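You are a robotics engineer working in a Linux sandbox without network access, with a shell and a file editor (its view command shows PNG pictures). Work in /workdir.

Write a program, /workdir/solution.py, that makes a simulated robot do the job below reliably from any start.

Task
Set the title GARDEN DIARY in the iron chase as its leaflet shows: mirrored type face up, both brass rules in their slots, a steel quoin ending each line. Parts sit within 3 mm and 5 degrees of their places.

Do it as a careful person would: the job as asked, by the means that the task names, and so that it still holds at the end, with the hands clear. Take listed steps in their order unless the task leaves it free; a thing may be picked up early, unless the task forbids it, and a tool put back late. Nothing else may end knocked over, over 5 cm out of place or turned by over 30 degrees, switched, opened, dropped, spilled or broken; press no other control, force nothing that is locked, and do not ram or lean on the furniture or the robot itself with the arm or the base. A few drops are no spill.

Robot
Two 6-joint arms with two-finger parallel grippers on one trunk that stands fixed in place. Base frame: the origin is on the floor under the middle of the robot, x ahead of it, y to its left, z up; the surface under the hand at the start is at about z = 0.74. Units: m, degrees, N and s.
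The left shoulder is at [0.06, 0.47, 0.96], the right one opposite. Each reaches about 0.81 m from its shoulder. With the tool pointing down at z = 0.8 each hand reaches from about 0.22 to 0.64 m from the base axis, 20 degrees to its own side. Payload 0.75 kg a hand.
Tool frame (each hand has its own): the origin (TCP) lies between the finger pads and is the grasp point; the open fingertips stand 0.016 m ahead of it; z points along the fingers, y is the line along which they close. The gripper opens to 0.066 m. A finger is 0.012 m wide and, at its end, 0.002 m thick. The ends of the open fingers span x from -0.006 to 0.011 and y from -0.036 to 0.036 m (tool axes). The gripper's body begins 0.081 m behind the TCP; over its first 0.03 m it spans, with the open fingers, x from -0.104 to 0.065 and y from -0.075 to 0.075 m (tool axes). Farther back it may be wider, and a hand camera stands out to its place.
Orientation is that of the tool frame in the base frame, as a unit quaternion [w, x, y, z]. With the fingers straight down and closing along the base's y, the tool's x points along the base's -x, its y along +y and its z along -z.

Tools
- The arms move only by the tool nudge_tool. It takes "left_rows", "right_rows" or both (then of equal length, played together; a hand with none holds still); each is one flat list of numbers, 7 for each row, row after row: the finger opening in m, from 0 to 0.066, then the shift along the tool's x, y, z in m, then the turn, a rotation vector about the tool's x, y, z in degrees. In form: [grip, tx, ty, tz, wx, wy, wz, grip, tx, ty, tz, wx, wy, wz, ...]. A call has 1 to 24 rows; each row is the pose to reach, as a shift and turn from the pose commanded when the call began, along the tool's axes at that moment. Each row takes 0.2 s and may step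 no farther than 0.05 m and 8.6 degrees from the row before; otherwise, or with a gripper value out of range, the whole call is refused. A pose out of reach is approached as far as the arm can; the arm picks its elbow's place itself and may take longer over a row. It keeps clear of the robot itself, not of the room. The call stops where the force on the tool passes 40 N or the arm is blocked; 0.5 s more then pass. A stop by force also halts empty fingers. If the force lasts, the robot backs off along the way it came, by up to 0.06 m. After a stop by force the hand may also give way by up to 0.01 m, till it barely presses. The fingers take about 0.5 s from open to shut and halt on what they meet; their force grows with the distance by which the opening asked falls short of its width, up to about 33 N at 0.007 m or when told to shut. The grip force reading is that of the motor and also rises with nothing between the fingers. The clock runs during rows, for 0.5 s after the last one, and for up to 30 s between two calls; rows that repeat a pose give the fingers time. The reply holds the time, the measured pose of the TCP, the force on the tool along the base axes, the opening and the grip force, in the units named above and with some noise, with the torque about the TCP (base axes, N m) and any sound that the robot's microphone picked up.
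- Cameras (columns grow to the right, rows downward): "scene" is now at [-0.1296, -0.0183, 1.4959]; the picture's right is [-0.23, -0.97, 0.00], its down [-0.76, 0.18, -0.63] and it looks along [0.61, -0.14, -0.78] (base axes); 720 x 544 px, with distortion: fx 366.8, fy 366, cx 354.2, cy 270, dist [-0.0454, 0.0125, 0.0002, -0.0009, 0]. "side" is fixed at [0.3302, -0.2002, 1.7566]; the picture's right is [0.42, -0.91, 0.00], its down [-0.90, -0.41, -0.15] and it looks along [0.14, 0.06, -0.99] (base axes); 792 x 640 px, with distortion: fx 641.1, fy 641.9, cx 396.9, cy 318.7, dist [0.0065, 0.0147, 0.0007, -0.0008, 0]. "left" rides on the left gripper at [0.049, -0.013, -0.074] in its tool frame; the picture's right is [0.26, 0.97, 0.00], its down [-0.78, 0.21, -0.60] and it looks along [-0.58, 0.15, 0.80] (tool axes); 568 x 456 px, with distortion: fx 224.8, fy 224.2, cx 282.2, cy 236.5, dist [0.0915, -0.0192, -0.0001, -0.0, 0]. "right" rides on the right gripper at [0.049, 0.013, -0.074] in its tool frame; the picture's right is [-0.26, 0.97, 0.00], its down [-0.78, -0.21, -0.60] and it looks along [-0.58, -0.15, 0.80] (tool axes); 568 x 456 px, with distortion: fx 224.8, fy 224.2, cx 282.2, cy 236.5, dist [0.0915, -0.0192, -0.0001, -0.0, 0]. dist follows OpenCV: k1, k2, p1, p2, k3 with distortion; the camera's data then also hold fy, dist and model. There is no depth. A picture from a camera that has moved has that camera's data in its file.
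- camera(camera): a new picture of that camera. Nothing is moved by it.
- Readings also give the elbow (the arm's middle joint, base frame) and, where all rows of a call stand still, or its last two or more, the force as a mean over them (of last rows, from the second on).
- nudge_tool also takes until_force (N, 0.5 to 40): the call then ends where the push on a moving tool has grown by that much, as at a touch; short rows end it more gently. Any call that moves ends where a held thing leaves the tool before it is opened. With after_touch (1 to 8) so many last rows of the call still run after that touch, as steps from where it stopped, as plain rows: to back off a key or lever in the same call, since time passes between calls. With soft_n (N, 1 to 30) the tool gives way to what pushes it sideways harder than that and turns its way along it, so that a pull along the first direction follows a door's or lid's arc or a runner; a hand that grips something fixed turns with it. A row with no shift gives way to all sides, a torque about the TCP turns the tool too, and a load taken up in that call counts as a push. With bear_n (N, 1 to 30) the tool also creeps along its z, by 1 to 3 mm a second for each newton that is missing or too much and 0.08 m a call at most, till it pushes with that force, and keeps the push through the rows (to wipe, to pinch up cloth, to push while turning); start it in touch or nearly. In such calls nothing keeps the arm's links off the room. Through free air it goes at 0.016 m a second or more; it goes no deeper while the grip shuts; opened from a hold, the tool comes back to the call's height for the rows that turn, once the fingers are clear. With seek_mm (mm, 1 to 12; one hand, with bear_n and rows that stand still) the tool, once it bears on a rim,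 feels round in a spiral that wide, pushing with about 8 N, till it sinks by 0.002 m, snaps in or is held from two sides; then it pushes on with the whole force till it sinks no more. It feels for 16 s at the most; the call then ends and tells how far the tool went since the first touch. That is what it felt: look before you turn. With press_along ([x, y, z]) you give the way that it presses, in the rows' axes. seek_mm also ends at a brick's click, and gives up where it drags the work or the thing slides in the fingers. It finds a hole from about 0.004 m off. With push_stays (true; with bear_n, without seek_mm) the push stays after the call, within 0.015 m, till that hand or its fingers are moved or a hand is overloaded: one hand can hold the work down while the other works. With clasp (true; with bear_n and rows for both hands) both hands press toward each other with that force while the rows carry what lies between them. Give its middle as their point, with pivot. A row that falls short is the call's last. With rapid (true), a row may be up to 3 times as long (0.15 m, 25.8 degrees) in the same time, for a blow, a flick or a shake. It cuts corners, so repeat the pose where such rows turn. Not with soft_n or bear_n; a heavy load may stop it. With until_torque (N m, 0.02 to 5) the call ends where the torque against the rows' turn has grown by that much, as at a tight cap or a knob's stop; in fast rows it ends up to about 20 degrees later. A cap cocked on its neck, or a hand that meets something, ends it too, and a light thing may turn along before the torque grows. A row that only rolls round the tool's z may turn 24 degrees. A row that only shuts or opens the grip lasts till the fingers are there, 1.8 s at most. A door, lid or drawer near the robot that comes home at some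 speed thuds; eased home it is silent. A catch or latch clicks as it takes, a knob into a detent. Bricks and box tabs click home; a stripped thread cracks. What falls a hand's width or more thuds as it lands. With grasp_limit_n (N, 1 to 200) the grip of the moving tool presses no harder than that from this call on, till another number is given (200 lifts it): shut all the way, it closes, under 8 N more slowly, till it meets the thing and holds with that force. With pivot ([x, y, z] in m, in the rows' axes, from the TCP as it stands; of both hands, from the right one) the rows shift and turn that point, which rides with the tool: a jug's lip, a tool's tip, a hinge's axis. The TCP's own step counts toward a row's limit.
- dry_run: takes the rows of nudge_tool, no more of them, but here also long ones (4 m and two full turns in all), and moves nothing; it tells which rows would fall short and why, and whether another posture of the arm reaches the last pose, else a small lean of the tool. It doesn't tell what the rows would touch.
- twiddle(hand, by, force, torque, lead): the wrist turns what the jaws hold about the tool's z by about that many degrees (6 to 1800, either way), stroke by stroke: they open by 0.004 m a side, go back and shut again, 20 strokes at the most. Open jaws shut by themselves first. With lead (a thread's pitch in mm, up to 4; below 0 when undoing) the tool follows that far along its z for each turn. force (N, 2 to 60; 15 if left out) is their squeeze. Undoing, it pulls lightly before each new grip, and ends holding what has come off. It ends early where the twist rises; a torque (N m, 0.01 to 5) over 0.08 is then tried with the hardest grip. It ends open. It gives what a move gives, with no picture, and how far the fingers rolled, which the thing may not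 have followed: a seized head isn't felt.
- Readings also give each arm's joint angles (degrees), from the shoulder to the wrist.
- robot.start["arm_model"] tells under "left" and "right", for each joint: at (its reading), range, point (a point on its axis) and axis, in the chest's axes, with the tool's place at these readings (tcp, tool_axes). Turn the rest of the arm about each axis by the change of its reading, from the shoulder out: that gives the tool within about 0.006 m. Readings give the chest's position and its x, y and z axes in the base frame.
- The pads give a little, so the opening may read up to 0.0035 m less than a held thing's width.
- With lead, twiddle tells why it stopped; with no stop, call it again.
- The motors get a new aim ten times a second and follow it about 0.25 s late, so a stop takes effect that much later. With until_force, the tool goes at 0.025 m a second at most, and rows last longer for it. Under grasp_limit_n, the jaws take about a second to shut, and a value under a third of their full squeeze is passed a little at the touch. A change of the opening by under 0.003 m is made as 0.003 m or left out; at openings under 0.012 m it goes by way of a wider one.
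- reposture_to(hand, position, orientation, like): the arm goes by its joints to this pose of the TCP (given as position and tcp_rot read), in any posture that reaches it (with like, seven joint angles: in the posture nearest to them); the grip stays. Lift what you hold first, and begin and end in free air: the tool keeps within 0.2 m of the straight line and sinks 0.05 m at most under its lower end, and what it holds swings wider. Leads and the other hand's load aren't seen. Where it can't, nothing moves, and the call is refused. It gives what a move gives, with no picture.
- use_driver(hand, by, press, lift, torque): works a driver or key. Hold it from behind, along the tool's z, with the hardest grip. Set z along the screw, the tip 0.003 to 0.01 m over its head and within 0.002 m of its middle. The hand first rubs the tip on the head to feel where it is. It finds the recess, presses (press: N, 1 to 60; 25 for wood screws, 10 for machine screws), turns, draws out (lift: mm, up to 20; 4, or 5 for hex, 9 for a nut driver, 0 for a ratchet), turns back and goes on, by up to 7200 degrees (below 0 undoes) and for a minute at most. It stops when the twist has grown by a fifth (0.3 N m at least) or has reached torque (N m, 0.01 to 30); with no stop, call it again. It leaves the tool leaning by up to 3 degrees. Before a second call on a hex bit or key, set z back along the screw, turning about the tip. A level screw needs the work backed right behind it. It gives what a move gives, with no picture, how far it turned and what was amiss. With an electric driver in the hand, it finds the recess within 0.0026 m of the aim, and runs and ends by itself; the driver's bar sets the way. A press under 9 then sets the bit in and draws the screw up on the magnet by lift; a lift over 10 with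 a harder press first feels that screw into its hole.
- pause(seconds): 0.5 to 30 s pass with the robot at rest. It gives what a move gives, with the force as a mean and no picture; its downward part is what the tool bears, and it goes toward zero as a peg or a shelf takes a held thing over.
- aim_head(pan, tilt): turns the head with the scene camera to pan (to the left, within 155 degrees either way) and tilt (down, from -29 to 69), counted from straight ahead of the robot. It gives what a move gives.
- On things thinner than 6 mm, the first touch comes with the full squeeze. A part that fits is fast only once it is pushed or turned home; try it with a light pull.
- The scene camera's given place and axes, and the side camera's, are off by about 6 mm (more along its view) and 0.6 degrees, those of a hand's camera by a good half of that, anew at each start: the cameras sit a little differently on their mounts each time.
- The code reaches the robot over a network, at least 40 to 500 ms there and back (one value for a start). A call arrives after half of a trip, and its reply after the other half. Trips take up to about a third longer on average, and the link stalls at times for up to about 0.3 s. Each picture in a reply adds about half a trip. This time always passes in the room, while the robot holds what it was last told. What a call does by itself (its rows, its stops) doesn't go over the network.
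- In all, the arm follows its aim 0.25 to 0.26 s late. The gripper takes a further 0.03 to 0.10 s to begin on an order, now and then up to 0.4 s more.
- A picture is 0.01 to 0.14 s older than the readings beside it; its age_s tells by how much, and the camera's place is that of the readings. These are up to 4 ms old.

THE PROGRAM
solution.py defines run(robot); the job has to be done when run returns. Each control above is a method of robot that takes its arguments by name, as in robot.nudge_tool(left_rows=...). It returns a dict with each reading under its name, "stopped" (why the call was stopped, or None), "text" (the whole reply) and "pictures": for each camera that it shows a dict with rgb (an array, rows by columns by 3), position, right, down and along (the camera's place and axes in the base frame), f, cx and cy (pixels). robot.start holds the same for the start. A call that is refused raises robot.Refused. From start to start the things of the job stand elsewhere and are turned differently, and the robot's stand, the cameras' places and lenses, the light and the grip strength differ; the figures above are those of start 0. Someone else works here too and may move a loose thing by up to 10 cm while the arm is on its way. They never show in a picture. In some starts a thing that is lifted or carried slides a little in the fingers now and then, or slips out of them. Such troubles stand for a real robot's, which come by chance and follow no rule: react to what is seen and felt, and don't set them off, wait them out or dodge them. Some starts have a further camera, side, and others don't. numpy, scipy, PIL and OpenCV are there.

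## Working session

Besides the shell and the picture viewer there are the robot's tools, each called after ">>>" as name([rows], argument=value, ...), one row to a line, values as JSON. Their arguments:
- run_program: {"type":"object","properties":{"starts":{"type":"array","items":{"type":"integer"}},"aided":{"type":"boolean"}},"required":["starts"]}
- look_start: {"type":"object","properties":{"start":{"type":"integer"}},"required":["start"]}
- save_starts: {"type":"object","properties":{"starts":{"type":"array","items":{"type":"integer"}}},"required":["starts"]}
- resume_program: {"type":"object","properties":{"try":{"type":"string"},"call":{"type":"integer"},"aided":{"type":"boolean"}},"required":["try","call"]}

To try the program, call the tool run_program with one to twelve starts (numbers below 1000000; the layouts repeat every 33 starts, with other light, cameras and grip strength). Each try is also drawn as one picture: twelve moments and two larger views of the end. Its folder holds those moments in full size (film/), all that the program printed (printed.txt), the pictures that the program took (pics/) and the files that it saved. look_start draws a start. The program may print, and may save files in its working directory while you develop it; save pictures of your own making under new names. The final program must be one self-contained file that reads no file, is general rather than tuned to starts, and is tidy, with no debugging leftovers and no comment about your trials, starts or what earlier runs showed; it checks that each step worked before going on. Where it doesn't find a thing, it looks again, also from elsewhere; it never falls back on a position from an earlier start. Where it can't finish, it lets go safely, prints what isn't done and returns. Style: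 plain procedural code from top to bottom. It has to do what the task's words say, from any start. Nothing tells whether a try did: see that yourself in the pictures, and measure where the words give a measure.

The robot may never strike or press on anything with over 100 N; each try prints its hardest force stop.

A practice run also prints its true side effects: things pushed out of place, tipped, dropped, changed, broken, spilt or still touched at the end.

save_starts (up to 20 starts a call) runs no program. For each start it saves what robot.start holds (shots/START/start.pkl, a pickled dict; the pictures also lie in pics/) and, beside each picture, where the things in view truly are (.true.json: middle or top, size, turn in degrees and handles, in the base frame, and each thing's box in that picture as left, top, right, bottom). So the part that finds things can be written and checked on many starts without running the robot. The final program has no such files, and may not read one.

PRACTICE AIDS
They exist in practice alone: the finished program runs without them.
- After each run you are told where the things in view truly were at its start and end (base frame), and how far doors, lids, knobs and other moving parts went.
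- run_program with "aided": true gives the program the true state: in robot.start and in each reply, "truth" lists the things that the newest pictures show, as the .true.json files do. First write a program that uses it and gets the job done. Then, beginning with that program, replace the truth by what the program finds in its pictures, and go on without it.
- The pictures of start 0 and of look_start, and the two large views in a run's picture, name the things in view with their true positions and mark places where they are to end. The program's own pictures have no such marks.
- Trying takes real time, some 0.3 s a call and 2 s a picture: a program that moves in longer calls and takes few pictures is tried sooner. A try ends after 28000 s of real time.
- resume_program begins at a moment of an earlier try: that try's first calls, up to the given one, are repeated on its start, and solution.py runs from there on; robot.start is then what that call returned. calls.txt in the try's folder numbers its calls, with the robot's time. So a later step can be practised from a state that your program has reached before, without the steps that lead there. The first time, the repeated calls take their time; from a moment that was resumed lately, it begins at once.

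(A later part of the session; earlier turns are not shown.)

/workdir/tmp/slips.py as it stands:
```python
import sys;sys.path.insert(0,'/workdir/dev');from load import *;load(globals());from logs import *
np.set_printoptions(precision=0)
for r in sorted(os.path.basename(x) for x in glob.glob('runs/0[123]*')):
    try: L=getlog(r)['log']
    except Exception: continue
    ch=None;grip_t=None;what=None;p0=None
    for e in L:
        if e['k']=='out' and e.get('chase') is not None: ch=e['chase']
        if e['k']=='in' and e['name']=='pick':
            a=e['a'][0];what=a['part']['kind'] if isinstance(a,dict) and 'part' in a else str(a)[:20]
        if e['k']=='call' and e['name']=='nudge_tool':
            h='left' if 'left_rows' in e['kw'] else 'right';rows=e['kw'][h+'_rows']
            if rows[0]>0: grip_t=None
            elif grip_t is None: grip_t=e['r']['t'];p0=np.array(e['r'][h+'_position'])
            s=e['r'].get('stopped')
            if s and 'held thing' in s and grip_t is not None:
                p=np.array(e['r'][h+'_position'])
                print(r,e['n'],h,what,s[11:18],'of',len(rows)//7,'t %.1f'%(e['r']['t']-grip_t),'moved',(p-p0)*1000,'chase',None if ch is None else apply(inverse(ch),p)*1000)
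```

>>> run_program(starts=[448,449,450,451,452,453,454,455,456,457,458,459])

```text
start 448: the program ran to its end; ended at 1058 s after 490 calls; force stops 0; side effects: none; picture: runs/062_start448/film.png
truly, at the start (base frame, m): iron chase middle [0.522, -0.103, 0.748], turned -90.0 degrees; letter g type middle [0.51, 0.15, 0.756], turned -92.0 degrees; letter a type middle [0.517, -0.319, 0.756], turned -82.0 degrees; letter r type middle [0.58, 0.099, 0.756], turned -94.0 degrees; letter d type middle [0.596, -0.356, 0.756], turned -71.0 degrees; letter e type middle [0.439, 0.201, 0.756], turned -84.0 degrees; letter n type middle [0.463, -0.387, 0.756], turned -78.0 degrees; leaf ornament middle [0.476, -0.44, 0.756], turned -83.0 degrees; letter d type middle [0.444, 0.093, 0.756], turned -88.0 degrees; letter i type middle [0.583, -0.303, 0.756], turned -72.0 degrees; letter a type middle [0.507, 0.204, 0.756], turned -86.0 degrees; letter r type middle [0.542, -0.424, 0.756], turned -78.0 degrees; letter y type middle [0.442, 0.147, 0.756], turned -88.0 degrees; leaf ornament middle [0.53, -0.371, 0.756], turned -78.0 degrees; brass rule middle [0.575, -0.468, 0.756], turned 13.0 degrees; steel quoin middle [0.512, 0.096, 0.755], turned -92.0 degrees
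truly, at the end (base frame, m): iron chase middle [0.426, -0.16, 0.748], turned -94.0 degrees; letter g type middle [0.448, -0.232, 0.758], turned -94.0 degrees; letter a type middle [0.45, -0.206, 0.758], turned -94.0 degrees; letter r type middle [0.399, -0.15, 0.758], turned -94.0 degrees; letter d type middle [0.453, -0.161, 0.758], turned -94.0 degrees; letter e type middle [0.455, -0.14, 0.758], turned -94.0 degrees; letter n type middle [0.456, -0.115, 0.758], turned -94.0 degrees; leaf ornament middle [0.393, -0.232, 0.758], turned -94.0 degrees; letter d type middle [0.395, -0.212, 0.758], turned -94.0 degrees; letter i type middle [0.396, -0.194, 0.758], turned -94.0 degrees; letter a type middle [0.398, -0.174, 0.758], turned -94.0 degrees; letter r type middle [0.452, -0.182, 0.758], turned -94.0 degrees; letter y type middle [0.401, -0.129, 0.758], turned -94.0 degrees; leaf ornament middle [0.402, -0.107, 0.758], turned -94.0 degrees; brass rule middle [0.488, -0.164, 0.758], turned 86.0 degrees; steel quoin middle [0.404, -0.088, 0.757], turned -94.0 degrees
All parts are set.

start 449: the program ran to its end; ended at 1093 s after 521 calls; force stops 0; side effects: none; picture: runs/062_start449/film.png
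truly, at the start (base frame, m): iron chase middle [0.439, -0.113, 0.748], turned 0.0 degrees; letter g type middle [0.566, 0.123, 0.756], turned -99.0 degrees; letter a type middle [0.589, -0.287, 0.756], turned -109.0 degrees; letter r type middle [0.63, 0.064, 0.756], turned -101.0 degrees; letter d type middle [0.643, -0.356, 0.756], turned -98.0 degrees; letter e type middle [0.502, 0.182, 0.756], turned -91.0 degrees; letter n type middle [0.51, -0.324, 0.756], turned -105.0 degrees; leaf ornament middle [0.498, -0.376, 0.756], turned -110.0 degrees; letter d type middle [0.494, 0.074, 0.756], turned -95.0 degrees; letter i type middle [0.655, -0.303, 0.756], turned -99.0 degrees; letter a type middle [0.57, 0.177, 0.756], turned -93.0 degrees; letter r type middle [0.564, -0.392, 0.756], turned -105.0 degrees; letter y type middle [0.498, 0.128, 0.756], turned -94.0 degrees; leaf ornament middle [0.577, -0.34, 0.756], turned -105.0 degrees; brass rule middle [0.574, -0.446, 0.756], turned -14.0 degrees; steel quoin middle [0.562, 0.069, 0.755], turned -98.0 degrees
truly, at the end (base frame, m): iron chase middle [0.386, -0.141, 0.748], turned -3.0 degrees; letter g type middle [0.457, -0.117, 0.758], turned -3.0 degrees; letter a type middle [0.431, -0.116, 0.758], turned -3.0 degrees; letter r type middle [0.376, -0.168, 0.758], turned -3.0 degrees; letter d type middle [0.386, -0.113, 0.758], turned -3.0 degrees; letter e type middle [0.365, -0.112, 0.758], turned -3.0 degrees; letter n type middle [0.341, -0.111, 0.758], turned -3.0 degrees; leaf ornament middle [0.458, -0.171, 0.758], turned -3.0 degrees; letter d type middle [0.438, -0.171, 0.758], turned -3.0 degrees; letter i type middle [0.42, -0.17, 0.758], turned -3.0 degrees; letter a type middle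 [0.4, -0.169, 0.758], turned -3.0 degrees; letter r type middle [0.408, -0.114, 0.758], turned -3.0 degrees; letter y type middle [0.353, -0.166, 0.758], turned -3.0 degrees; leaf ornament middle [0.334, -0.165, 0.758], turned -3.0 degrees; brass rule middle [0.389, -0.079, 0.758], turned -3.0 degrees; steel quoin middle [0.314, -0.165, 0.757], turned -3.0 degrees
All parts are set.

start 450: the program ran to its end; ended at 1183 s after 530 calls; force stops 0; side effects: none; picture: runs/062_start450/film.png
truly, at the start (base frame, m): iron chase middle [0.516, -0.145, 0.748], turned -93.0 degrees; letter g type middle [0.437, 0.105, 0.756], turned -110.0 degrees; letter a type middle [0.519, -0.357, 0.756], turned -102.0 degrees; letter r type middle [0.488, 0.035, 0.756], turned -112.0 degrees; letter d type middle [0.581, -0.418, 0.756], turned -91.0 degrees; letter e type middle [0.386, 0.175, 0.756], turned -102.0 degrees; letter n type middle [0.445, -0.403, 0.756], turned -97.0 degrees; leaf ornament middle [0.439, -0.456, 0.756], turned -103.0 degrees; letter d type middle [0.357, 0.071, 0.756], turned -106.0 degrees; letter i type middle [0.586, -0.364, 0.756], turned -92.0 degrees; letter a type middle [0.451, 0.157, 0.756], turned -104.0 degrees; letter r type middle [0.507, -0.464, 0.756], turned -98.0 degrees; letter y type middle [0.371, 0.123, 0.756], turned -105.0 degrees; leaf ornament middle [0.513, -0.41, 0.756], turned -98.0 degrees; brass rule middle [0.523, -0.516, 0.756], turned -6.0 degrees; steel quoin middle [0.423, 0.053, 0.755], turned -109.0 degrees
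truly, at the end (base frame, m): iron chase middle [0.437, -0.187, 0.748], turned -97.0 degrees; letter g type middle [0.456, -0.259, 0.758], turned -97.0 degrees; letter a type middle [0.459, -0.234, 0.758], turned -97.0 degrees; letter r type middle [0.412, -0.175, 0.758], turned -97.0 degrees; letter d type middle [0.465, -0.189, 0.758], turned -97.0 degrees; letter e type middle [0.467, -0.168, 0.758], turned -97.0 degrees; letter n type middle [0.471, -0.144, 0.758], turned -98.0 degrees; leaf ornament middle [0.401, -0.256, 0.758], turned -97.0 degrees; letter d type middle [0.404, -0.236, 0.758], turned -97.0 degrees; letter i type middle [0.406, -0.219, 0.758], turned -97.0 degrees; letter a type middle [0.408, -0.198, 0.758], turned -97.0 degrees; letter r type middle [0.462, -0.21, 0.758], turned -97.0 degrees; letter y type middle [0.415, -0.151, 0.758], turned -97.0 degrees; leaf ornament middle [0.417, -0.132, 0.758], turned -97.0 degrees; brass rule middle [0.499, -0.194, 0.758], turned -97.0 degrees; steel quoin middle [0.42, -0.113, 0.757], turned -97.0 degrees
All parts are set.

start 451: the program ran to its end; ended at 1218 s after 517 calls; force stops 0; side effects: none; picture: runs/062_start451/film.png
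truly, at the start (base frame, m): iron chase middle [0.625, -0.153, 0.748], turned 101.0 degrees; letter g type middle [0.511, 0.096, 0.756], turned -83.0 degrees; letter a type middle [0.541, -0.317, 0.756], turned -98.0 degrees; letter r type middle [0.588, 0.058, 0.756], turned -85.0 degrees; letter d type middle [0.607, -0.374, 0.756], turned -87.0 degrees; letter e type middle [0.433, 0.135, 0.756], turned -74.0 degrees; letter n type middle [0.471, -0.369, 0.756], turned -94.0 degrees; leaf ornament middle [0.469, -0.423, 0.756], turned -99.0 degrees; letter d type middle [0.455, 0.03, 0.756], turned -78.0 degrees; letter i type middle [0.609, -0.32, 0.756], turned -88.0 degrees; letter a type middle [0.499, 0.149, 0.756], turned -76.0 degrees; letter r type middle [0.537, -0.425, 0.756], turned -94.0 degrees; letter y type middle [0.444, 0.082, 0.756], turned -78.0 degrees; leaf ornament middle [0.539, -0.371, 0.756], turned -94.0 degrees; brass rule middle [0.557, -0.476, 0.756], turned -2.0 degrees; steel quoin middle [0.522, 0.044, 0.755], turned -82.0 degrees
truly, at the end (base frame, m): iron chase middle [0.412, -0.163, 0.748], turned 97.0 degrees; letter g type middle [0.376, -0.097, 0.758], turned 97.0 degrees; letter a type middle [0.379, -0.122, 0.758], turned 97.0 degrees; letter r type middle [0.44, -0.168, 0.758], turned 97.0 degrees; letter d type middle [0.385, -0.167, 0.758], turned 97.0 degrees; letter e type middle [0.387, -0.188, 0.758], turned 97.0 degrees; letter n type middle [0.39, -0.212, 0.758], turned 97.0 degrees; leaf ornament middle [0.43, -0.086, 0.758], turned 97.0 degrees; letter d type middle [0.432, -0.106, 0.758], turned 97.0 degrees; letter i type middle [0.434, -0.124, 0.758], turned 97.0 degrees; letter a type middle [0.437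, -0.144, 0.758], turned 97.0 degrees; letter r type middle [0.382, -0.146, 0.758], turned 97.0 degrees; letter y type middle [0.443, -0.191, 0.758], turned 98.0 degrees; leaf ornament middle [0.445, -0.21, 0.758], turned 98.0 degrees; brass rule middle [0.35, -0.17, 0.758], turned 97.0 degrees; steel quoin middle [0.447, -0.23, 0.757], turned 98.0 degrees
All parts are set.

start 452: the program ran to its end; ended at 1216 s after 517 calls; force stops 0; side effects: none; picture: runs/062_start452/film.png
truly, at the start (base frame, m): iron chase middle [0.488, -0.154, 0.748], turned -172.0 degrees; letter g type middle [0.5, 0.117, 0.756], turned -89.0 degrees; letter a type middle [0.49, -0.344, 0.756], turned -85.0 degrees; letter r type middle [0.573, 0.07, 0.756], turned -91.0 degrees; letter d type middle [0.567, -0.384, 0.756], turned -74.0 degrees; letter e type middle [0.427, 0.164, 0.756], turned -80.0 degrees; letter n type middle [0.433, -0.41, 0.756], turned -80.0 degrees; leaf ornament middle [0.443, -0.463, 0.756], turned -86.0 degrees; letter d type middle [0.438, 0.056, 0.756], turned -85.0 degrees; letter i type middle [0.557, -0.331, 0.756], turned -75.0 degrees; letter a type middle [0.494, 0.171, 0.756], turned -83.0 degrees; letter r type middle [0.51, -0.45, 0.756], turned -81.0 degrees; letter y type middle [0.432, 0.11, 0.756], turned -84.0 degrees; leaf ornament middle [0.5, -0.397, 0.756], turned -81.0 degrees; brass rule middle [0.541, -0.495, 0.756], turned 11.0 degrees; steel quoin middle [0.505, 0.063, 0.755], turned -88.0 degrees
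truly, at the end (base frame, m): iron chase middle [0.446, -0.181, 0.748], turned -173.0 degrees; letter g type middle [0.38, -0.216, 0.758], turned -173.0 degrees; letter a type middle [0.406, -0.213, 0.758], turned -173.0 degrees; letter r type middle [0.451, -0.152, 0.758], turned -173.0 degrees; letter d type middle [0.451, -0.208, 0.758], turned -173.0 degrees; letter e type middle [0.472, -0.205, 0.758], turned -173.0 degrees; letter n type middle [0.496, -0.202, 0.758], turned -173.0 degrees; leaf ornament middle [0.37, -0.163, 0.758], turned -173.0 degrees; letter d type middle [0.39, -0.16, 0.758], turned -173.0 degrees; letter i type middle [0.408, -0.158, 0.758], turned -173.0 degrees; letter a type middle [0.428, -0.155, 0.758], turned -173.0 degrees; letter r type middle [0.43, -0.21, 0.758], turned -173.0 degrees; letter y type middle [0.475, -0.15, 0.758], turned -173.0 degrees; leaf ornament middle [0.494, -0.147, 0.758], turned -173.0 degrees; brass rule middle [0.454, -0.243, 0.758], turned 7.0 degrees; steel quoin middle [0.513, -0.145, 0.757], turned -173.0 degrees
All parts are set.

start 453: the program ran to its end; ended at 1053 s after 472 calls; force stops 0; side effects: none; picture: runs/062_start453/film.png
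truly, at the start (base frame, m): iron chase middle [0.514, -0.158, 0.748], turned -96.0 degrees; letter g type middle [0.485, 0.088, 0.756], turned -88.0 degrees; letter a type middle [0.473, -0.347, 0.756], turned -92.0 degrees; letter r type middle [0.558, 0.042, 0.756], turned -90.0 degrees; letter d type middle [0.544, -0.397, 0.756], turned -81.0 degrees; letter e type middle [0.411, 0.135, 0.756], turned -80.0 degrees; letter n type middle [0.408, -0.405, 0.756], turned -88.0 degrees; leaf ornament middle [0.412, -0.459, 0.756], turned -93.0 degrees; letter d type middle [0.423, 0.027, 0.756], turned -84.0 degrees; letter i type middle [0.541, -0.344, 0.756], turned -82.0 degrees; letter a type middle [0.479, 0.142, 0.756], turned -82.0 degrees; letter r type middle [0.479, -0.455, 0.756], turned -88.0 degrees; letter y type middle [0.417, 0.081, 0.756], turned -84.0 degrees; leaf ornament middle [0.476, -0.401, 0.756], turned -88.0 degrees; brass rule middle [0.504, -0.504, 0.756], turned 3.0 degrees; steel quoin middle [0.491, 0.035, 0.755], turned -88.0 degrees
truly, at the end (base frame, m): iron chase middle [0.447, -0.137, 0.748], turned -88.0 degrees; letter g type middle [0.477, -0.206, 0.758], turned -88.0 degrees; letter a type middle [0.476, -0.18, 0.758], turned -88.0 degrees; letter r type middle [0.419, -0.13, 0.758], turned -88.0 degrees; letter d type middle [0.474, -0.135, 0.758], turned -88.0 degrees; letter e type middle [0.474, -0.114, 0.758], turned -88.0 degrees; letter n type middle [0.472, -0.089, 0.758], turned -88.0 degrees; leaf ornament middle [0.422, -0.212, 0.758], turned -88.0 degrees; letter d type middle [0.421, -0.192, 0.758], turned -88.0 degrees; letter i type middle [0.421, -0.174, 0.758], turned -88.0 degrees; letter a type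 middle [0.42, -0.154, 0.758], turned -88.0 degrees; letter r type middle [0.475, -0.157, 0.758], turned -88.0 degrees; letter y type middle [0.419, -0.108, 0.758], turned -88.0 degrees; leaf ornament middle [0.418, -0.087, 0.758], turned -88.0 degrees; brass rule middle [0.509, -0.135, 0.758], turned 92.0 degrees; steel quoin middle [0.417, -0.067, 0.757], turned -88.0 degrees
All parts are set.

start 454: the program ran to its end; ended at 1298 s after 549 calls; force stops 0; side effects: none; picture: runs/062_start454/film.png
truly, at the start (base frame, m): iron chase middle [0.585, -0.084, 0.748], turned -3.0 degrees; letter g type middle [0.508, 0.14, 0.756], turned -75.0 degrees; letter a type middle [0.542, -0.247, 0.756], turned -93.0 degrees; letter r type middle [0.59, 0.111, 0.756], turned -77.0 degrees; letter d type middle [0.613, -0.297, 0.756], turned -82.0 degrees; letter e type middle [0.426, 0.168, 0.756], turned -67.0 degrees; letter n type middle [0.477, -0.304, 0.756], turned -88.0 degrees; leaf ornament middle [0.48, -0.358, 0.756], turned -94.0 degrees; letter d type middle [0.461, 0.066, 0.756], turned -71.0 degrees; letter i type middle [0.61, -0.243, 0.756], turned -83.0 degrees; letter a type middle [0.49, 0.191, 0.756], turned -69.0 degrees; letter r type middle [0.548, -0.355, 0.756], turned -89.0 degrees; letter y type middle [0.443, 0.117, 0.756], turned -71.0 degrees; leaf ornament middle [0.545, -0.301, 0.756], turned -89.0 degrees; brass rule middle [0.572, -0.403, 0.756], turned 3.0 degrees; steel quoin middle [0.525, 0.089, 0.755], turned -75.0 degrees
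truly, at the end (base frame, m): iron chase middle [0.375, -0.121, 0.748], turned -7.0 degrees; letter g type middle [0.448, -0.102, 0.758], turned -7.0 degrees; letter a type middle [0.422, -0.099, 0.758], turned -7.0 degrees; letter r type middle [0.363, -0.146, 0.758], turned -7.0 degrees; letter d type middle [0.377, -0.093, 0.758], turned -7.0 degrees; letter e type middle [0.356, -0.091, 0.758], turned -7.0 degrees; letter n type middle [0.332, -0.087, 0.758], turned -7.0 degrees; leaf ornament middle [0.444, -0.157, 0.758], turned -7.0 degrees; letter d type middle [0.424, -0.154, 0.758], turned -7.0 degrees; letter i type middle [0.407, -0.152, 0.758], turned -7.0 degrees; letter a type middle [0.386, -0.15, 0.758], turned -7.0 degrees; letter r type middle [0.398, -0.096, 0.758], turned -7.0 degrees; letter y type middle [0.34, -0.143, 0.758], turned -7.0 degrees; leaf ornament middle [0.32, -0.141, 0.758], turned -7.0 degrees; brass rule middle [0.382, -0.059, 0.758], turned 172.0 degrees; steel quoin middle [0.301, -0.138, 0.757], turned -7.0 degrees
All parts are set.

start 455: the program ran to its end; ended at 1209 s after 510 calls; force stops 0; side effects: none; picture: runs/062_start455/film.png
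truly, at the start (base frame, m): iron chase middle [0.461, -0.144, 0.748], turned -94.0 degrees; letter g type middle [0.506, 0.077, 0.756], turned -89.0 degrees; letter a type middle [0.484, -0.333, 0.756], turned -111.0 degrees; letter r type middle [0.579, 0.03, 0.756], turned -91.0 degrees; letter d type middle [0.535, -0.404, 0.756], turned -100.0 degrees; letter e type middle [0.433, 0.124, 0.756], turned -81.0 degrees; letter n type middle [0.404, -0.367, 0.756], turned -107.0 degrees; leaf ornament middle [0.39, -0.42, 0.756], turned -112.0 degrees; letter d type middle [0.444, 0.017, 0.756], turned -85.0 degrees; letter i type middle [0.55, -0.352, 0.756], turned -101.0 degrees; letter a type middle [0.501, 0.131, 0.756], turned -83.0 degrees; letter r type middle [0.455, -0.438, 0.756], turned -107.0 degrees; letter y type middle [0.439, 0.071, 0.756], turned -84.0 degrees; leaf ornament middle [0.47, -0.386, 0.756], turned -107.0 degrees; brass rule middle [0.463, -0.492, 0.756], turned -15.0 degrees; steel quoin middle [0.511, 0.023, 0.755], turned -89.0 degrees
truly, at the end (base frame, m): iron chase middle [0.46, -0.145, 0.748], turned -94.0 degrees; letter g type middle [0.483, -0.217, 0.758], turned -94.0 degrees; letter a type middle [0.485, -0.191, 0.758], turned -94.0 degrees; letter r type middle [0.434, -0.135, 0.758], turned -94.0 degrees; letter d type middle [0.488, -0.146, 0.758], turned -94.0 degrees; letter e type middle [0.489, -0.125, 0.758], turned -94.0 degrees; letter n type middle [0.491, -0.1, 0.758], turned -94.0 degrees; leaf ornament middle [0.428, -0.217, 0.758], turned -94.0 degrees; letter d type middle [0.43, -0.197, 0.758], turned -94.0 degrees; letter i type middle [0.431, -0.179, 0.758], turned -94.0 degrees; letter a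 type middle [0.432, -0.159, 0.758], turned -94.0 degrees; letter r type middle [0.486, -0.167, 0.758], turned -94.0 degrees; letter y type middle [0.435, -0.111, 0.758], turned -94.0 degrees; leaf ornament middle [0.437, -0.092, 0.758], turned -94.0 degrees; brass rule middle [0.523, -0.149, 0.758], turned -94.0 degrees; steel quoin middle [0.438, -0.072, 0.757], turned -94.0 degrees
All parts are set.

start 456: the program ran to its end; ended at 1004 s after 490 calls; force stops 0; side effects: none; picture: runs/062_start456/film.png
truly, at the start (base frame, m): iron chase middle [0.49, -0.142, 0.748], turned -12.0 degrees; letter g type middle [0.474, 0.092, 0.756], turned -98.0 degrees; letter a type middle [0.541, -0.314, 0.756], turned -99.0 degrees; letter r type middle [0.538, 0.033, 0.756], turned -100.0 degrees; letter d type middle [0.605, -0.372, 0.756], turned -88.0 degrees; letter e type middle [0.409, 0.15, 0.756], turned -90.0 degrees; letter n type middle [0.47, -0.363, 0.756], turned -95.0 degrees; leaf ornament middle [0.466, -0.417, 0.756], turned -100.0 degrees; letter d type middle [0.402, 0.042, 0.756], turned -94.0 degrees; letter i type middle [0.609, -0.318, 0.756], turned -89.0 degrees; letter a type middle [0.477, 0.145, 0.756], turned -92.0 degrees; letter r type middle [0.534, -0.421, 0.756], turned -95.0 degrees; letter y type middle [0.406, 0.096, 0.756], turned -94.0 degrees; leaf ornament middle [0.538, -0.368, 0.756], turned -95.0 degrees; brass rule middle [0.553, -0.473, 0.756], turned -4.0 degrees; steel quoin middle [0.47, 0.038, 0.755], turned -98.0 degrees
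truly, at the end (base frame, m): iron chase middle [0.41, -0.162, 0.748], turned -16.0 degrees; letter g type middle [0.485, -0.155, 0.758], turned -16.0 degrees; letter a type middle [0.46, -0.148, 0.758], turned -16.0 degrees; letter r type middle [0.395, -0.186, 0.758], turned -16.0 degrees; letter d type middle [0.417, -0.136, 0.758], turned -16.0 degrees; letter e type middle [0.397, -0.13, 0.758], turned -16.0 degrees; letter n type middle [0.374, -0.123, 0.758], turned -16.0 degrees; leaf ornament middle [0.474, -0.209, 0.758], turned -16.0 degrees; letter d type middle [0.454, -0.203, 0.758], turned -16.0 degrees; letter i type middle [0.437, -0.198, 0.758], turned -16.0 degrees; letter a type middle [0.418, -0.193, 0.758], turned -16.0 degrees; letter r type middle [0.437, -0.142, 0.758], turned -16.0 degrees; letter y type middle [0.373, -0.18, 0.758], turned -16.0 degrees; leaf ornament middle [0.355, -0.175, 0.758], turned -16.0 degrees; brass rule middle [0.428, -0.102, 0.758], turned -16.0 degrees; steel quoin middle [0.335, -0.169, 0.757], turned -16.0 degrees
All parts are set.

start 457: the program ran to its end; ended at 1271 s after 495 calls; force stops 0; side effects: none; picture: runs/062_start457/film.png
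truly, at the start (base frame, m): iron chase middle [0.552, -0.149, 0.748], turned 102.0 degrees; letter g type middle [0.531, 0.096, 0.756], turned -95.0 degrees; letter a type middle [0.533, -0.355, 0.756], turned -107.0 degrees; letter r type middle [0.599, 0.042, 0.756], turned -97.0 degrees; letter d type middle [0.59, -0.42, 0.756], turned -95.0 degrees; letter e type middle [0.463, 0.15, 0.756], turned -86.0 degrees; letter n type middle [0.456, -0.395, 0.756], turned -102.0 degrees; leaf ornament middle [0.446, -0.448, 0.756], turned -107.0 degrees; letter d type middle [0.463, 0.042, 0.756], turned -90.0 degrees; letter i type middle [0.6, -0.367, 0.756], turned -97.0 degrees; letter a type middle [0.531, 0.15, 0.756], turned -88.0 degrees; letter r type middle [0.513, -0.461, 0.756], turned -103.0 degrees; letter y type middle [0.463, 0.096, 0.756], turned -90.0 degrees; leaf ornament middle [0.523, -0.408, 0.756], turned -103.0 degrees; brass rule middle [0.525, -0.514, 0.756], turned -11.0 degrees; steel quoin middle [0.531, 0.042, 0.755], turned -94.0 degrees
truly, at the end (base frame, m): iron chase middle [0.436, -0.179, 0.748], turned 99.0 degrees; letter g type middle [0.398, -0.115, 0.758], turned 99.0 degrees; letter a type middle [0.402, -0.14, 0.758], turned 99.0 degrees; letter r type middle [0.464, -0.183, 0.758], turned 99.0 degrees; letter d type middle [0.409, -0.185, 0.758], turned 99.0 degrees; letter e type middle [0.412, -0.205, 0.758], turned 99.0 degrees; letter n type middle [0.416, -0.227, 0.758], turned 99.0 degrees; leaf ornament middle [0.451, -0.102, 0.758], turned 99.0 degrees; letter d type middle [0.454, -0.122, 0.758], turned 99.0 degrees; letter i type middle [0.457, -0.14, 0.758], turned 99.0 degrees; letter a type middle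 [0.46, -0.16, 0.758], turned 99.0 degrees; letter r type middle [0.406, -0.164, 0.758], turned 99.0 degrees; letter y type middle [0.468, -0.205, 0.758], turned 99.0 degrees; leaf ornament middle [0.47, -0.224, 0.758], turned 99.0 degrees; brass rule middle [0.374, -0.19, 0.758], turned 99.0 degrees; steel quoin middle [0.474, -0.245, 0.757], turned 99.0 degrees
All parts are set.

start 458: the program ran to its end; ended at 1219 s after 543 calls; force stops 0; side effects: none; picture: runs/062_start458/film.png
truly, at the start (base frame, m): iron chase middle [0.464, -0.147, 0.748], turned 11.0 degrees; letter g type middle [0.4, 0.114, 0.756], turned -102.0 degrees; letter a type middle [0.466, -0.32, 0.756], turned -95.0 degrees; letter r type middle [0.46, 0.052, 0.756], turned -104.0 degrees; letter d type middle [0.535, -0.373, 0.756], turned -84.0 degrees; letter e type middle [0.339, 0.177, 0.756], turned -94.0 degrees; letter n type middle [0.399, -0.375, 0.756], turned -90.0 degrees; leaf ornament middle [0.399, -0.429, 0.756], turned -96.0 degrees; letter d type middle [0.325, 0.07, 0.756], turned -98.0 degrees; letter i type middle [0.534, -0.319, 0.756], turned -85.0 degrees; letter a type middle [0.407, 0.168, 0.756], turned -96.0 degrees; letter r type middle [0.467, -0.428, 0.756], turned -91.0 degrees; letter y type middle [0.332, 0.123, 0.756], turned -98.0 degrees; leaf ornament middle [0.467, -0.374, 0.756], turned -91.0 degrees; brass rule middle [0.49, -0.478, 0.756], turned 1.0 degrees; steel quoin middle [0.392, 0.061, 0.755], turned -102.0 degrees
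truly, at the end (base frame, m): iron chase middle [0.422, -0.172, 0.748], turned 9.0 degrees; letter g type middle [0.486, -0.133, 0.758], turned 9.0 degrees; letter a type middle [0.461, -0.137, 0.758], turned 9.0 degrees; letter r type middle [0.418, -0.2, 0.758], turned 9.0 degrees; letter d type middle [0.416, -0.145, 0.758], turned 9.0 degrees; letter e type middle [0.396, -0.148, 0.758], turned 9.0 degrees; letter n type middle [0.374, -0.152, 0.758], turned 9.0 degrees; leaf ornament middle [0.499, -0.186, 0.758], turned 9.0 degrees; letter d type middle [0.479, -0.19, 0.758], turned 9.0 degrees; letter i type middle [0.461, -0.193, 0.758], turned 9.0 degrees; letter a type middle [0.441, -0.196, 0.758], turned 9.0 degrees; letter r type middle [0.437, -0.141, 0.758], turned 9.0 degrees; letter y type middle [0.397, -0.203, 0.758], turned 9.0 degrees; leaf ornament middle [0.378, -0.206, 0.758], turned 9.0 degrees; brass rule middle [0.412, -0.11, 0.758], turned -171.0 degrees; steel quoin middle [0.395, 0.029, 0.755], turned -102.0 degrees
Stopped before the last check: no rule could be taken
Not set, or not seen seated: rule (part 15), quoin (part 16), quoin (part 17)

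start 459: the program ran to its end; ended at 2376 s after 1028 calls; force stops 0; side effects: none; picture: runs/062_start459/film.png
truly, at the start (base frame, m): iron chase middle [0.504, -0.097, 0.748], turned 15.0 degrees; letter g type middle [0.447, 0.122, 0.756], turned -98.0 degrees; letter a type middle [0.491, -0.319, 0.756], turned -75.0 degrees; letter r type middle [0.511, 0.064, 0.756], turned -100.0 degrees; letter d type middle [0.573, -0.346, 0.756], turned -64.0 degrees; letter e type middle [0.382, 0.181, 0.756], turned -90.0 degrees; letter n type middle [0.446, -0.394, 0.756], turned -70.0 degrees; leaf ornament middle [0.465, -0.444, 0.756], turned -76.0 degrees; letter d type middle [0.376, 0.073, 0.756], turned -94.0 degrees; letter i type middle [0.554, -0.295, 0.756], turned -65.0 degrees; letter a type middle [0.45, 0.176, 0.756], turned -92.0 degrees; letter r type middle [0.529, -0.42, 0.756], turned -71.0 degrees; letter y type middle [0.379, 0.127, 0.756], turned -94.0 degrees; leaf ornament middle [0.51, -0.37, 0.756], turned -71.0 degrees; brass rule middle [0.567, -0.459, 0.756], turned 21.0 degrees; steel quoin middle [0.443, 0.069, 0.755], turned -98.0 degrees
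truly, at the end (base frame, m): iron chase middle [0.426, -0.166, 0.748], turned 15.0 degrees; letter g type middle [0.487, -0.122, 0.758], turned 15.0 degrees; letter a type middle [0.461, -0.128, 0.758], turned 15.0 degrees; letter r type middle [0.424, -0.194, 0.758], turned 15.0 degrees; letter d type middle [0.418, -0.139, 0.758], turned 15.0 degrees; letter e type middle [0.398, -0.145, 0.758], turned 15.0 degrees; letter n type middle [0.376, -0.15, 0.758], turned 15.0 degrees; leaf ornament middle [0.504, -0.173, 0.758], turned 15.0 degrees; letter d type middle [0.484, -0.178, 0.758], turned 15.0 degrees; letter i type middle [0.467, -0.183, 0.758], turned 15.0 degrees; letter a type middle [0.447, -0.188, 0.758], turned 15.0 degrees; letter r type middle [0.438, -0.134, 0.758], turned 15.0 degrees; letter y type middle [0.404, -0.199, 0.758], turned 15.0 degrees; leaf ornament middle [0.386, -0.204, 0.758], turned 15.0 degrees; brass rule middle [0.41, -0.105, 0.758], turned -165.0 degrees; steel quoin middle [0.365, -0.21, 0.757], turned 14.0 degrees
Stopped before the last check: no rule was found within reach
Not set, or not seen seated: rule (part 15)
```

```bash
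cd /workdir; ls runs/062_start458 runs/062_start459; ls runs/062_start458/pics | wc -l; cat dev/seq.py dev/rep.py dev/slips.py
```

```text
runs/062_start458:
calls.txt
film
film.png
pics
printed.txt
solution.py

runs/062_start459:
calls.txt
film
film.png
pics
printed.txt
solution.py
208
# seq.py RUN a b [width] [cols] : contact sheet of the pictures numbered a..b in pics/
import sys,cv2,numpy as np,glob,os
a,b=int(sys.argv[2]),int(sys.argv[3]);w=int(sys.argv[4]) if len(sys.argv)>4 else 250;c=int(sys.argv[5]) if len(sys.argv)>5 else 6;ims=[]
for f in sorted(glob.glob('/workdir/runs/%s/pics/*t.png'%sys.argv[1]),key=lambda f:int(os.path.basename(f).split('_')[0])):
    if a<=int(os.path.basename(f).split('_')[0])<=b:
        im=cv2.resize(cv2.imread(f),(w,w*4//5),interpolation=cv2.INTER_AREA);cv2.putText(im,os.path.basename(f)[:5],(5,16),0,.5,(0,255,0),2);ims.append(im)
while len(ims)%c: ims.append(ims[0]*0)
cv2.imwrite('/workdir/tmp/a.png',np.vstack([np.hstack(ims[k:k+c]) for k in range(0,len(ims),c)]))
# rep.py RUN : runs of pictures from nearly the same pose (repeated insertions or picks)
import sys;sys.path.insert(0,'/workdir/dev');from load import *;load(globals(),'99');import json
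for d in sorted(x for a in sys.argv[1:] for x in glob.glob('/workdir/runs/%s*'%a)):
    fs=sorted(glob.glob(d+'/pics/*_right.json')+glob.glob(d+'/pics/*_left.json'),key=lambda f:int(os.path.basename(f).split('_')[0]))[18:]
    V=[(int(os.path.basename(f).split('_')[0]),camera_pose(json.load(open(f)))) for f in fs];out=[];run=[V[0][0]]
    for (a,A),(b,B) in zip(V,V[1:]):
        t=twist(inverse(A)@B)
        if np.linalg.norm(t[:3])<0.009 and np.linalg.norm(t[3:])<0.05 and b-a>3 and b<V[-1][0]-45: run.append(b)
        else:
            if len(run)>1: out.append(run)
            run=[b]
    print(os.path.basename(d)[9:],out)
# slips.py RUN : pictures in mid-job that look like searches (camera 0.2 m from a spot on the table, off the usual hover heights)
import sys;sys.path.insert(0,'/workdir/dev');from load import *;load(globals(),'99');import json
for d in sorted(x for a in sys.argv[1:] for x in glob.glob('/workdir/runs/%s*'%a)):
    fs=sorted(glob.glob(d+'/pics/*_right.json')+glob.glob(d+'/pics/*_left.json'),key=lambda f:int(os.path.basename(f).split('_')[0]))
    out=[]
    for f in fs[18:-14]:
        T=camera_pose(json.load(open(f)));s=apply(T,[0,-0.55*0.2,0.835*0.2]);b=os.path.basename(f)
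        if s[2]>0.745 or T[2,3]>0.935: out.append('%s%s(%.0f,%.0f|%.0f)'%(b.split('_')[0],b.split('_')[1][0],s[0]*100,s[1]*100,s[2]*1000))
    print(os.path.basename(d)[9:],len(fs),' '.join(out))
```

View /workdir/runs/062_start458/film.png

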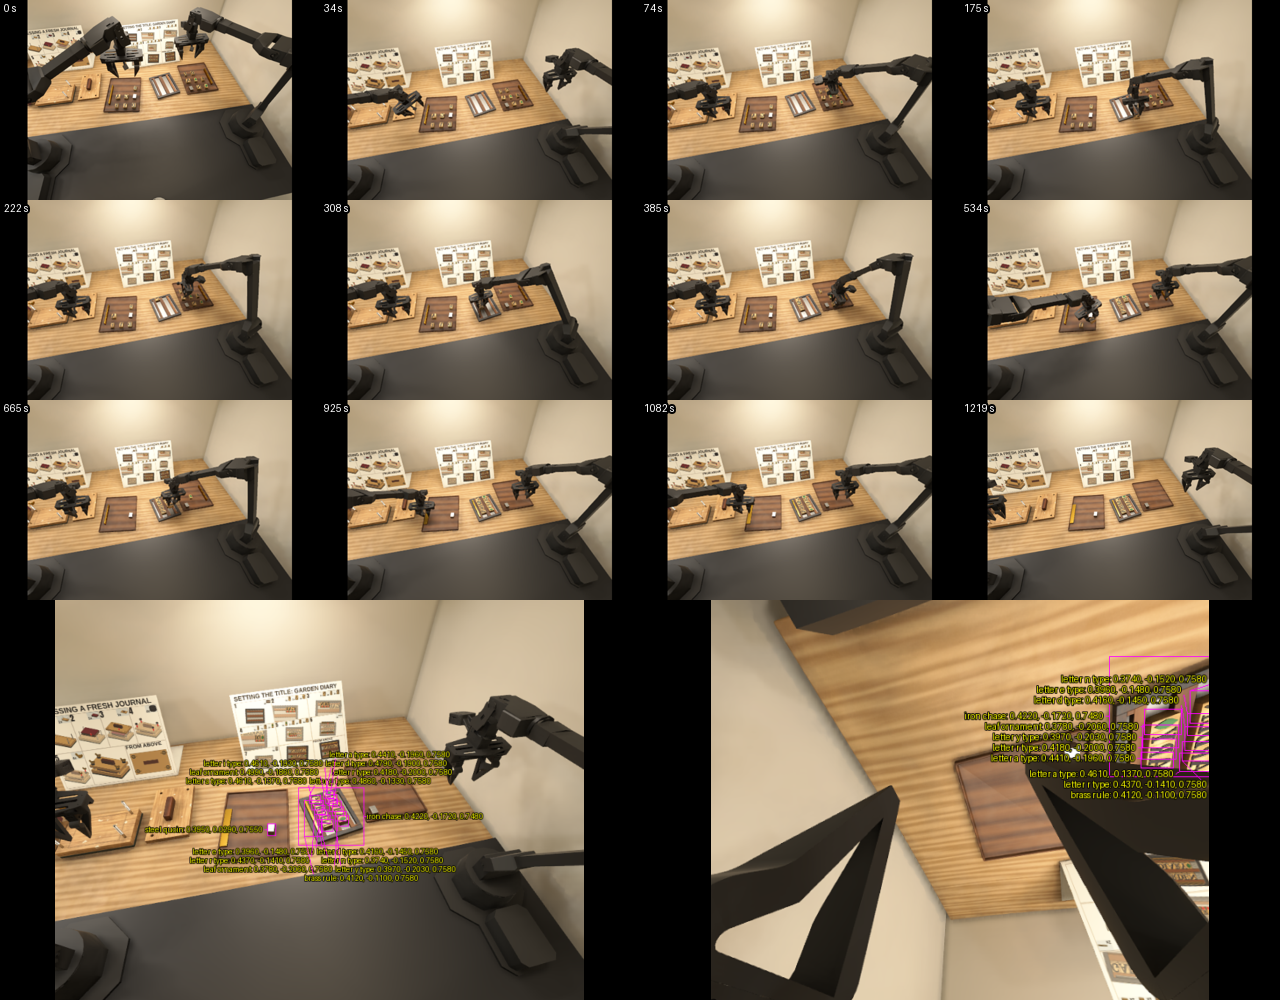

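View /workdir/runs/062_start459/film.png

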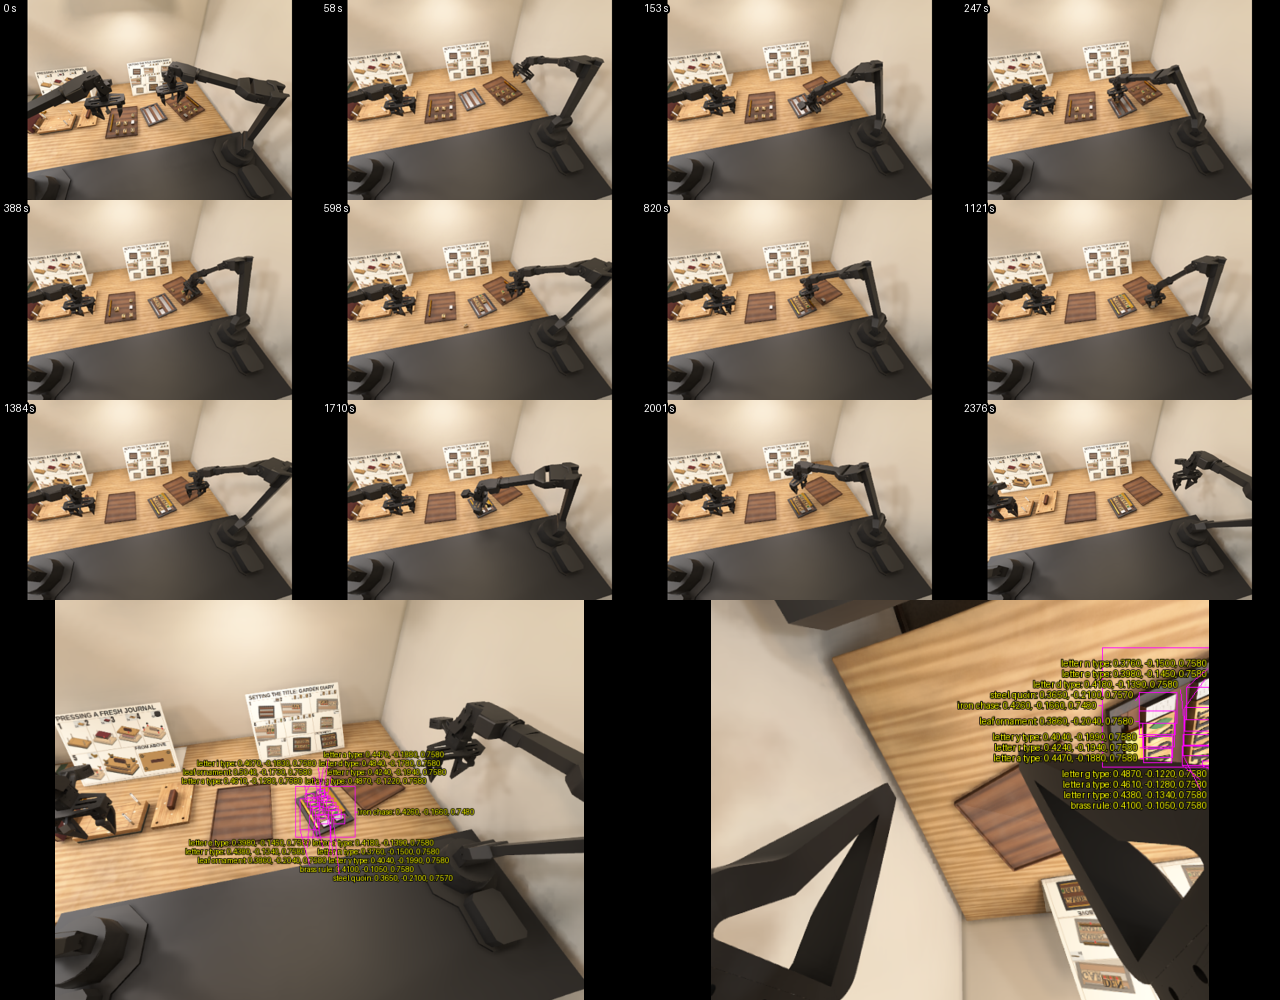

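```bash
cd /workdir && export OPENBLAS_NUM_THREADS=1 && ls runs/062_start458/pics | grep png | awk -F_ '$1>370' | tr '\n' ' '; echo; sed -n '395,440p' runs/062_start458/calls.txt | cut -c1-160; python dev/seq.py 062_start458 405 440 400 4
```

```text
371_right.png 376_right.png 387_right.png 390_left.png 397_left.png 399_left.png 405_left.png 412_left.png 418_left.png 424_left.png 430_left.png 437_left.png 444_left.png 450_left.png 457_left.png 463_left.png 469_left.png 476_left.png 483_left.png 491_left.png 498_left.png 505_left.png 511_left.png 517_left.png 523_left.png 530_left.png 539_left.png 545_left.png 551_left.png 559_left.png 566_left.png 572_left.png 579_left.png 585_left.png 
395 890.6 s nudge_tool
396 892.8 s nudge_tool
397 898.5 s nudge_tool
398 899.7 s nudge_tool
399 901.9 s nudge_tool
400 902.1 s camera
401 903.7 s nudge_tool
402 905.9 s nudge_tool
403 911.7 s nudge_tool
404 912.9 s nudge_tool
405 915.1 s nudge_tool
406 915.4 s camera
407 916.9 s nudge_tool
408 919.1 s nudge_tool
409 924.9 s nudge_tool
410 926.1 s nudge_tool
411 928.3 s nudge_tool
412 928.6 s camera
413 930.1 s nudge_tool
414 932.3 s nudge_tool
415 938.1 s nudge_tool
416 939.2 s nudge_tool
417 941.4 s nudge_tool
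418 941.7 s camera
419 943.2 s nudge_tool
420 945.5 s nudge_tool
421 951.2 s nudge_tool
422 952.4 s nudge_tool
423 954.6 s nudge_tool
424 954.9 s camera
425 956.5 s nudge_tool
426 958.6 s nudge_tool
427 960.9 s nudge_tool
428 966.7 s nudge_tool
429 967.9 s nudge_tool
430 970.1 s nudge_tool
431 970.3 s camera
432 971.9 s nudge_tool
433 974.1 s nudge_tool
434 979.9 s nudge_tool
435 981.1 s nudge_tool
436 983.3 s nudge_tool
437 983.5 s camera
438 985.2 s nudge_tool
439 987.4 s nudge_tool
440 989.6 s nudge_tool
```

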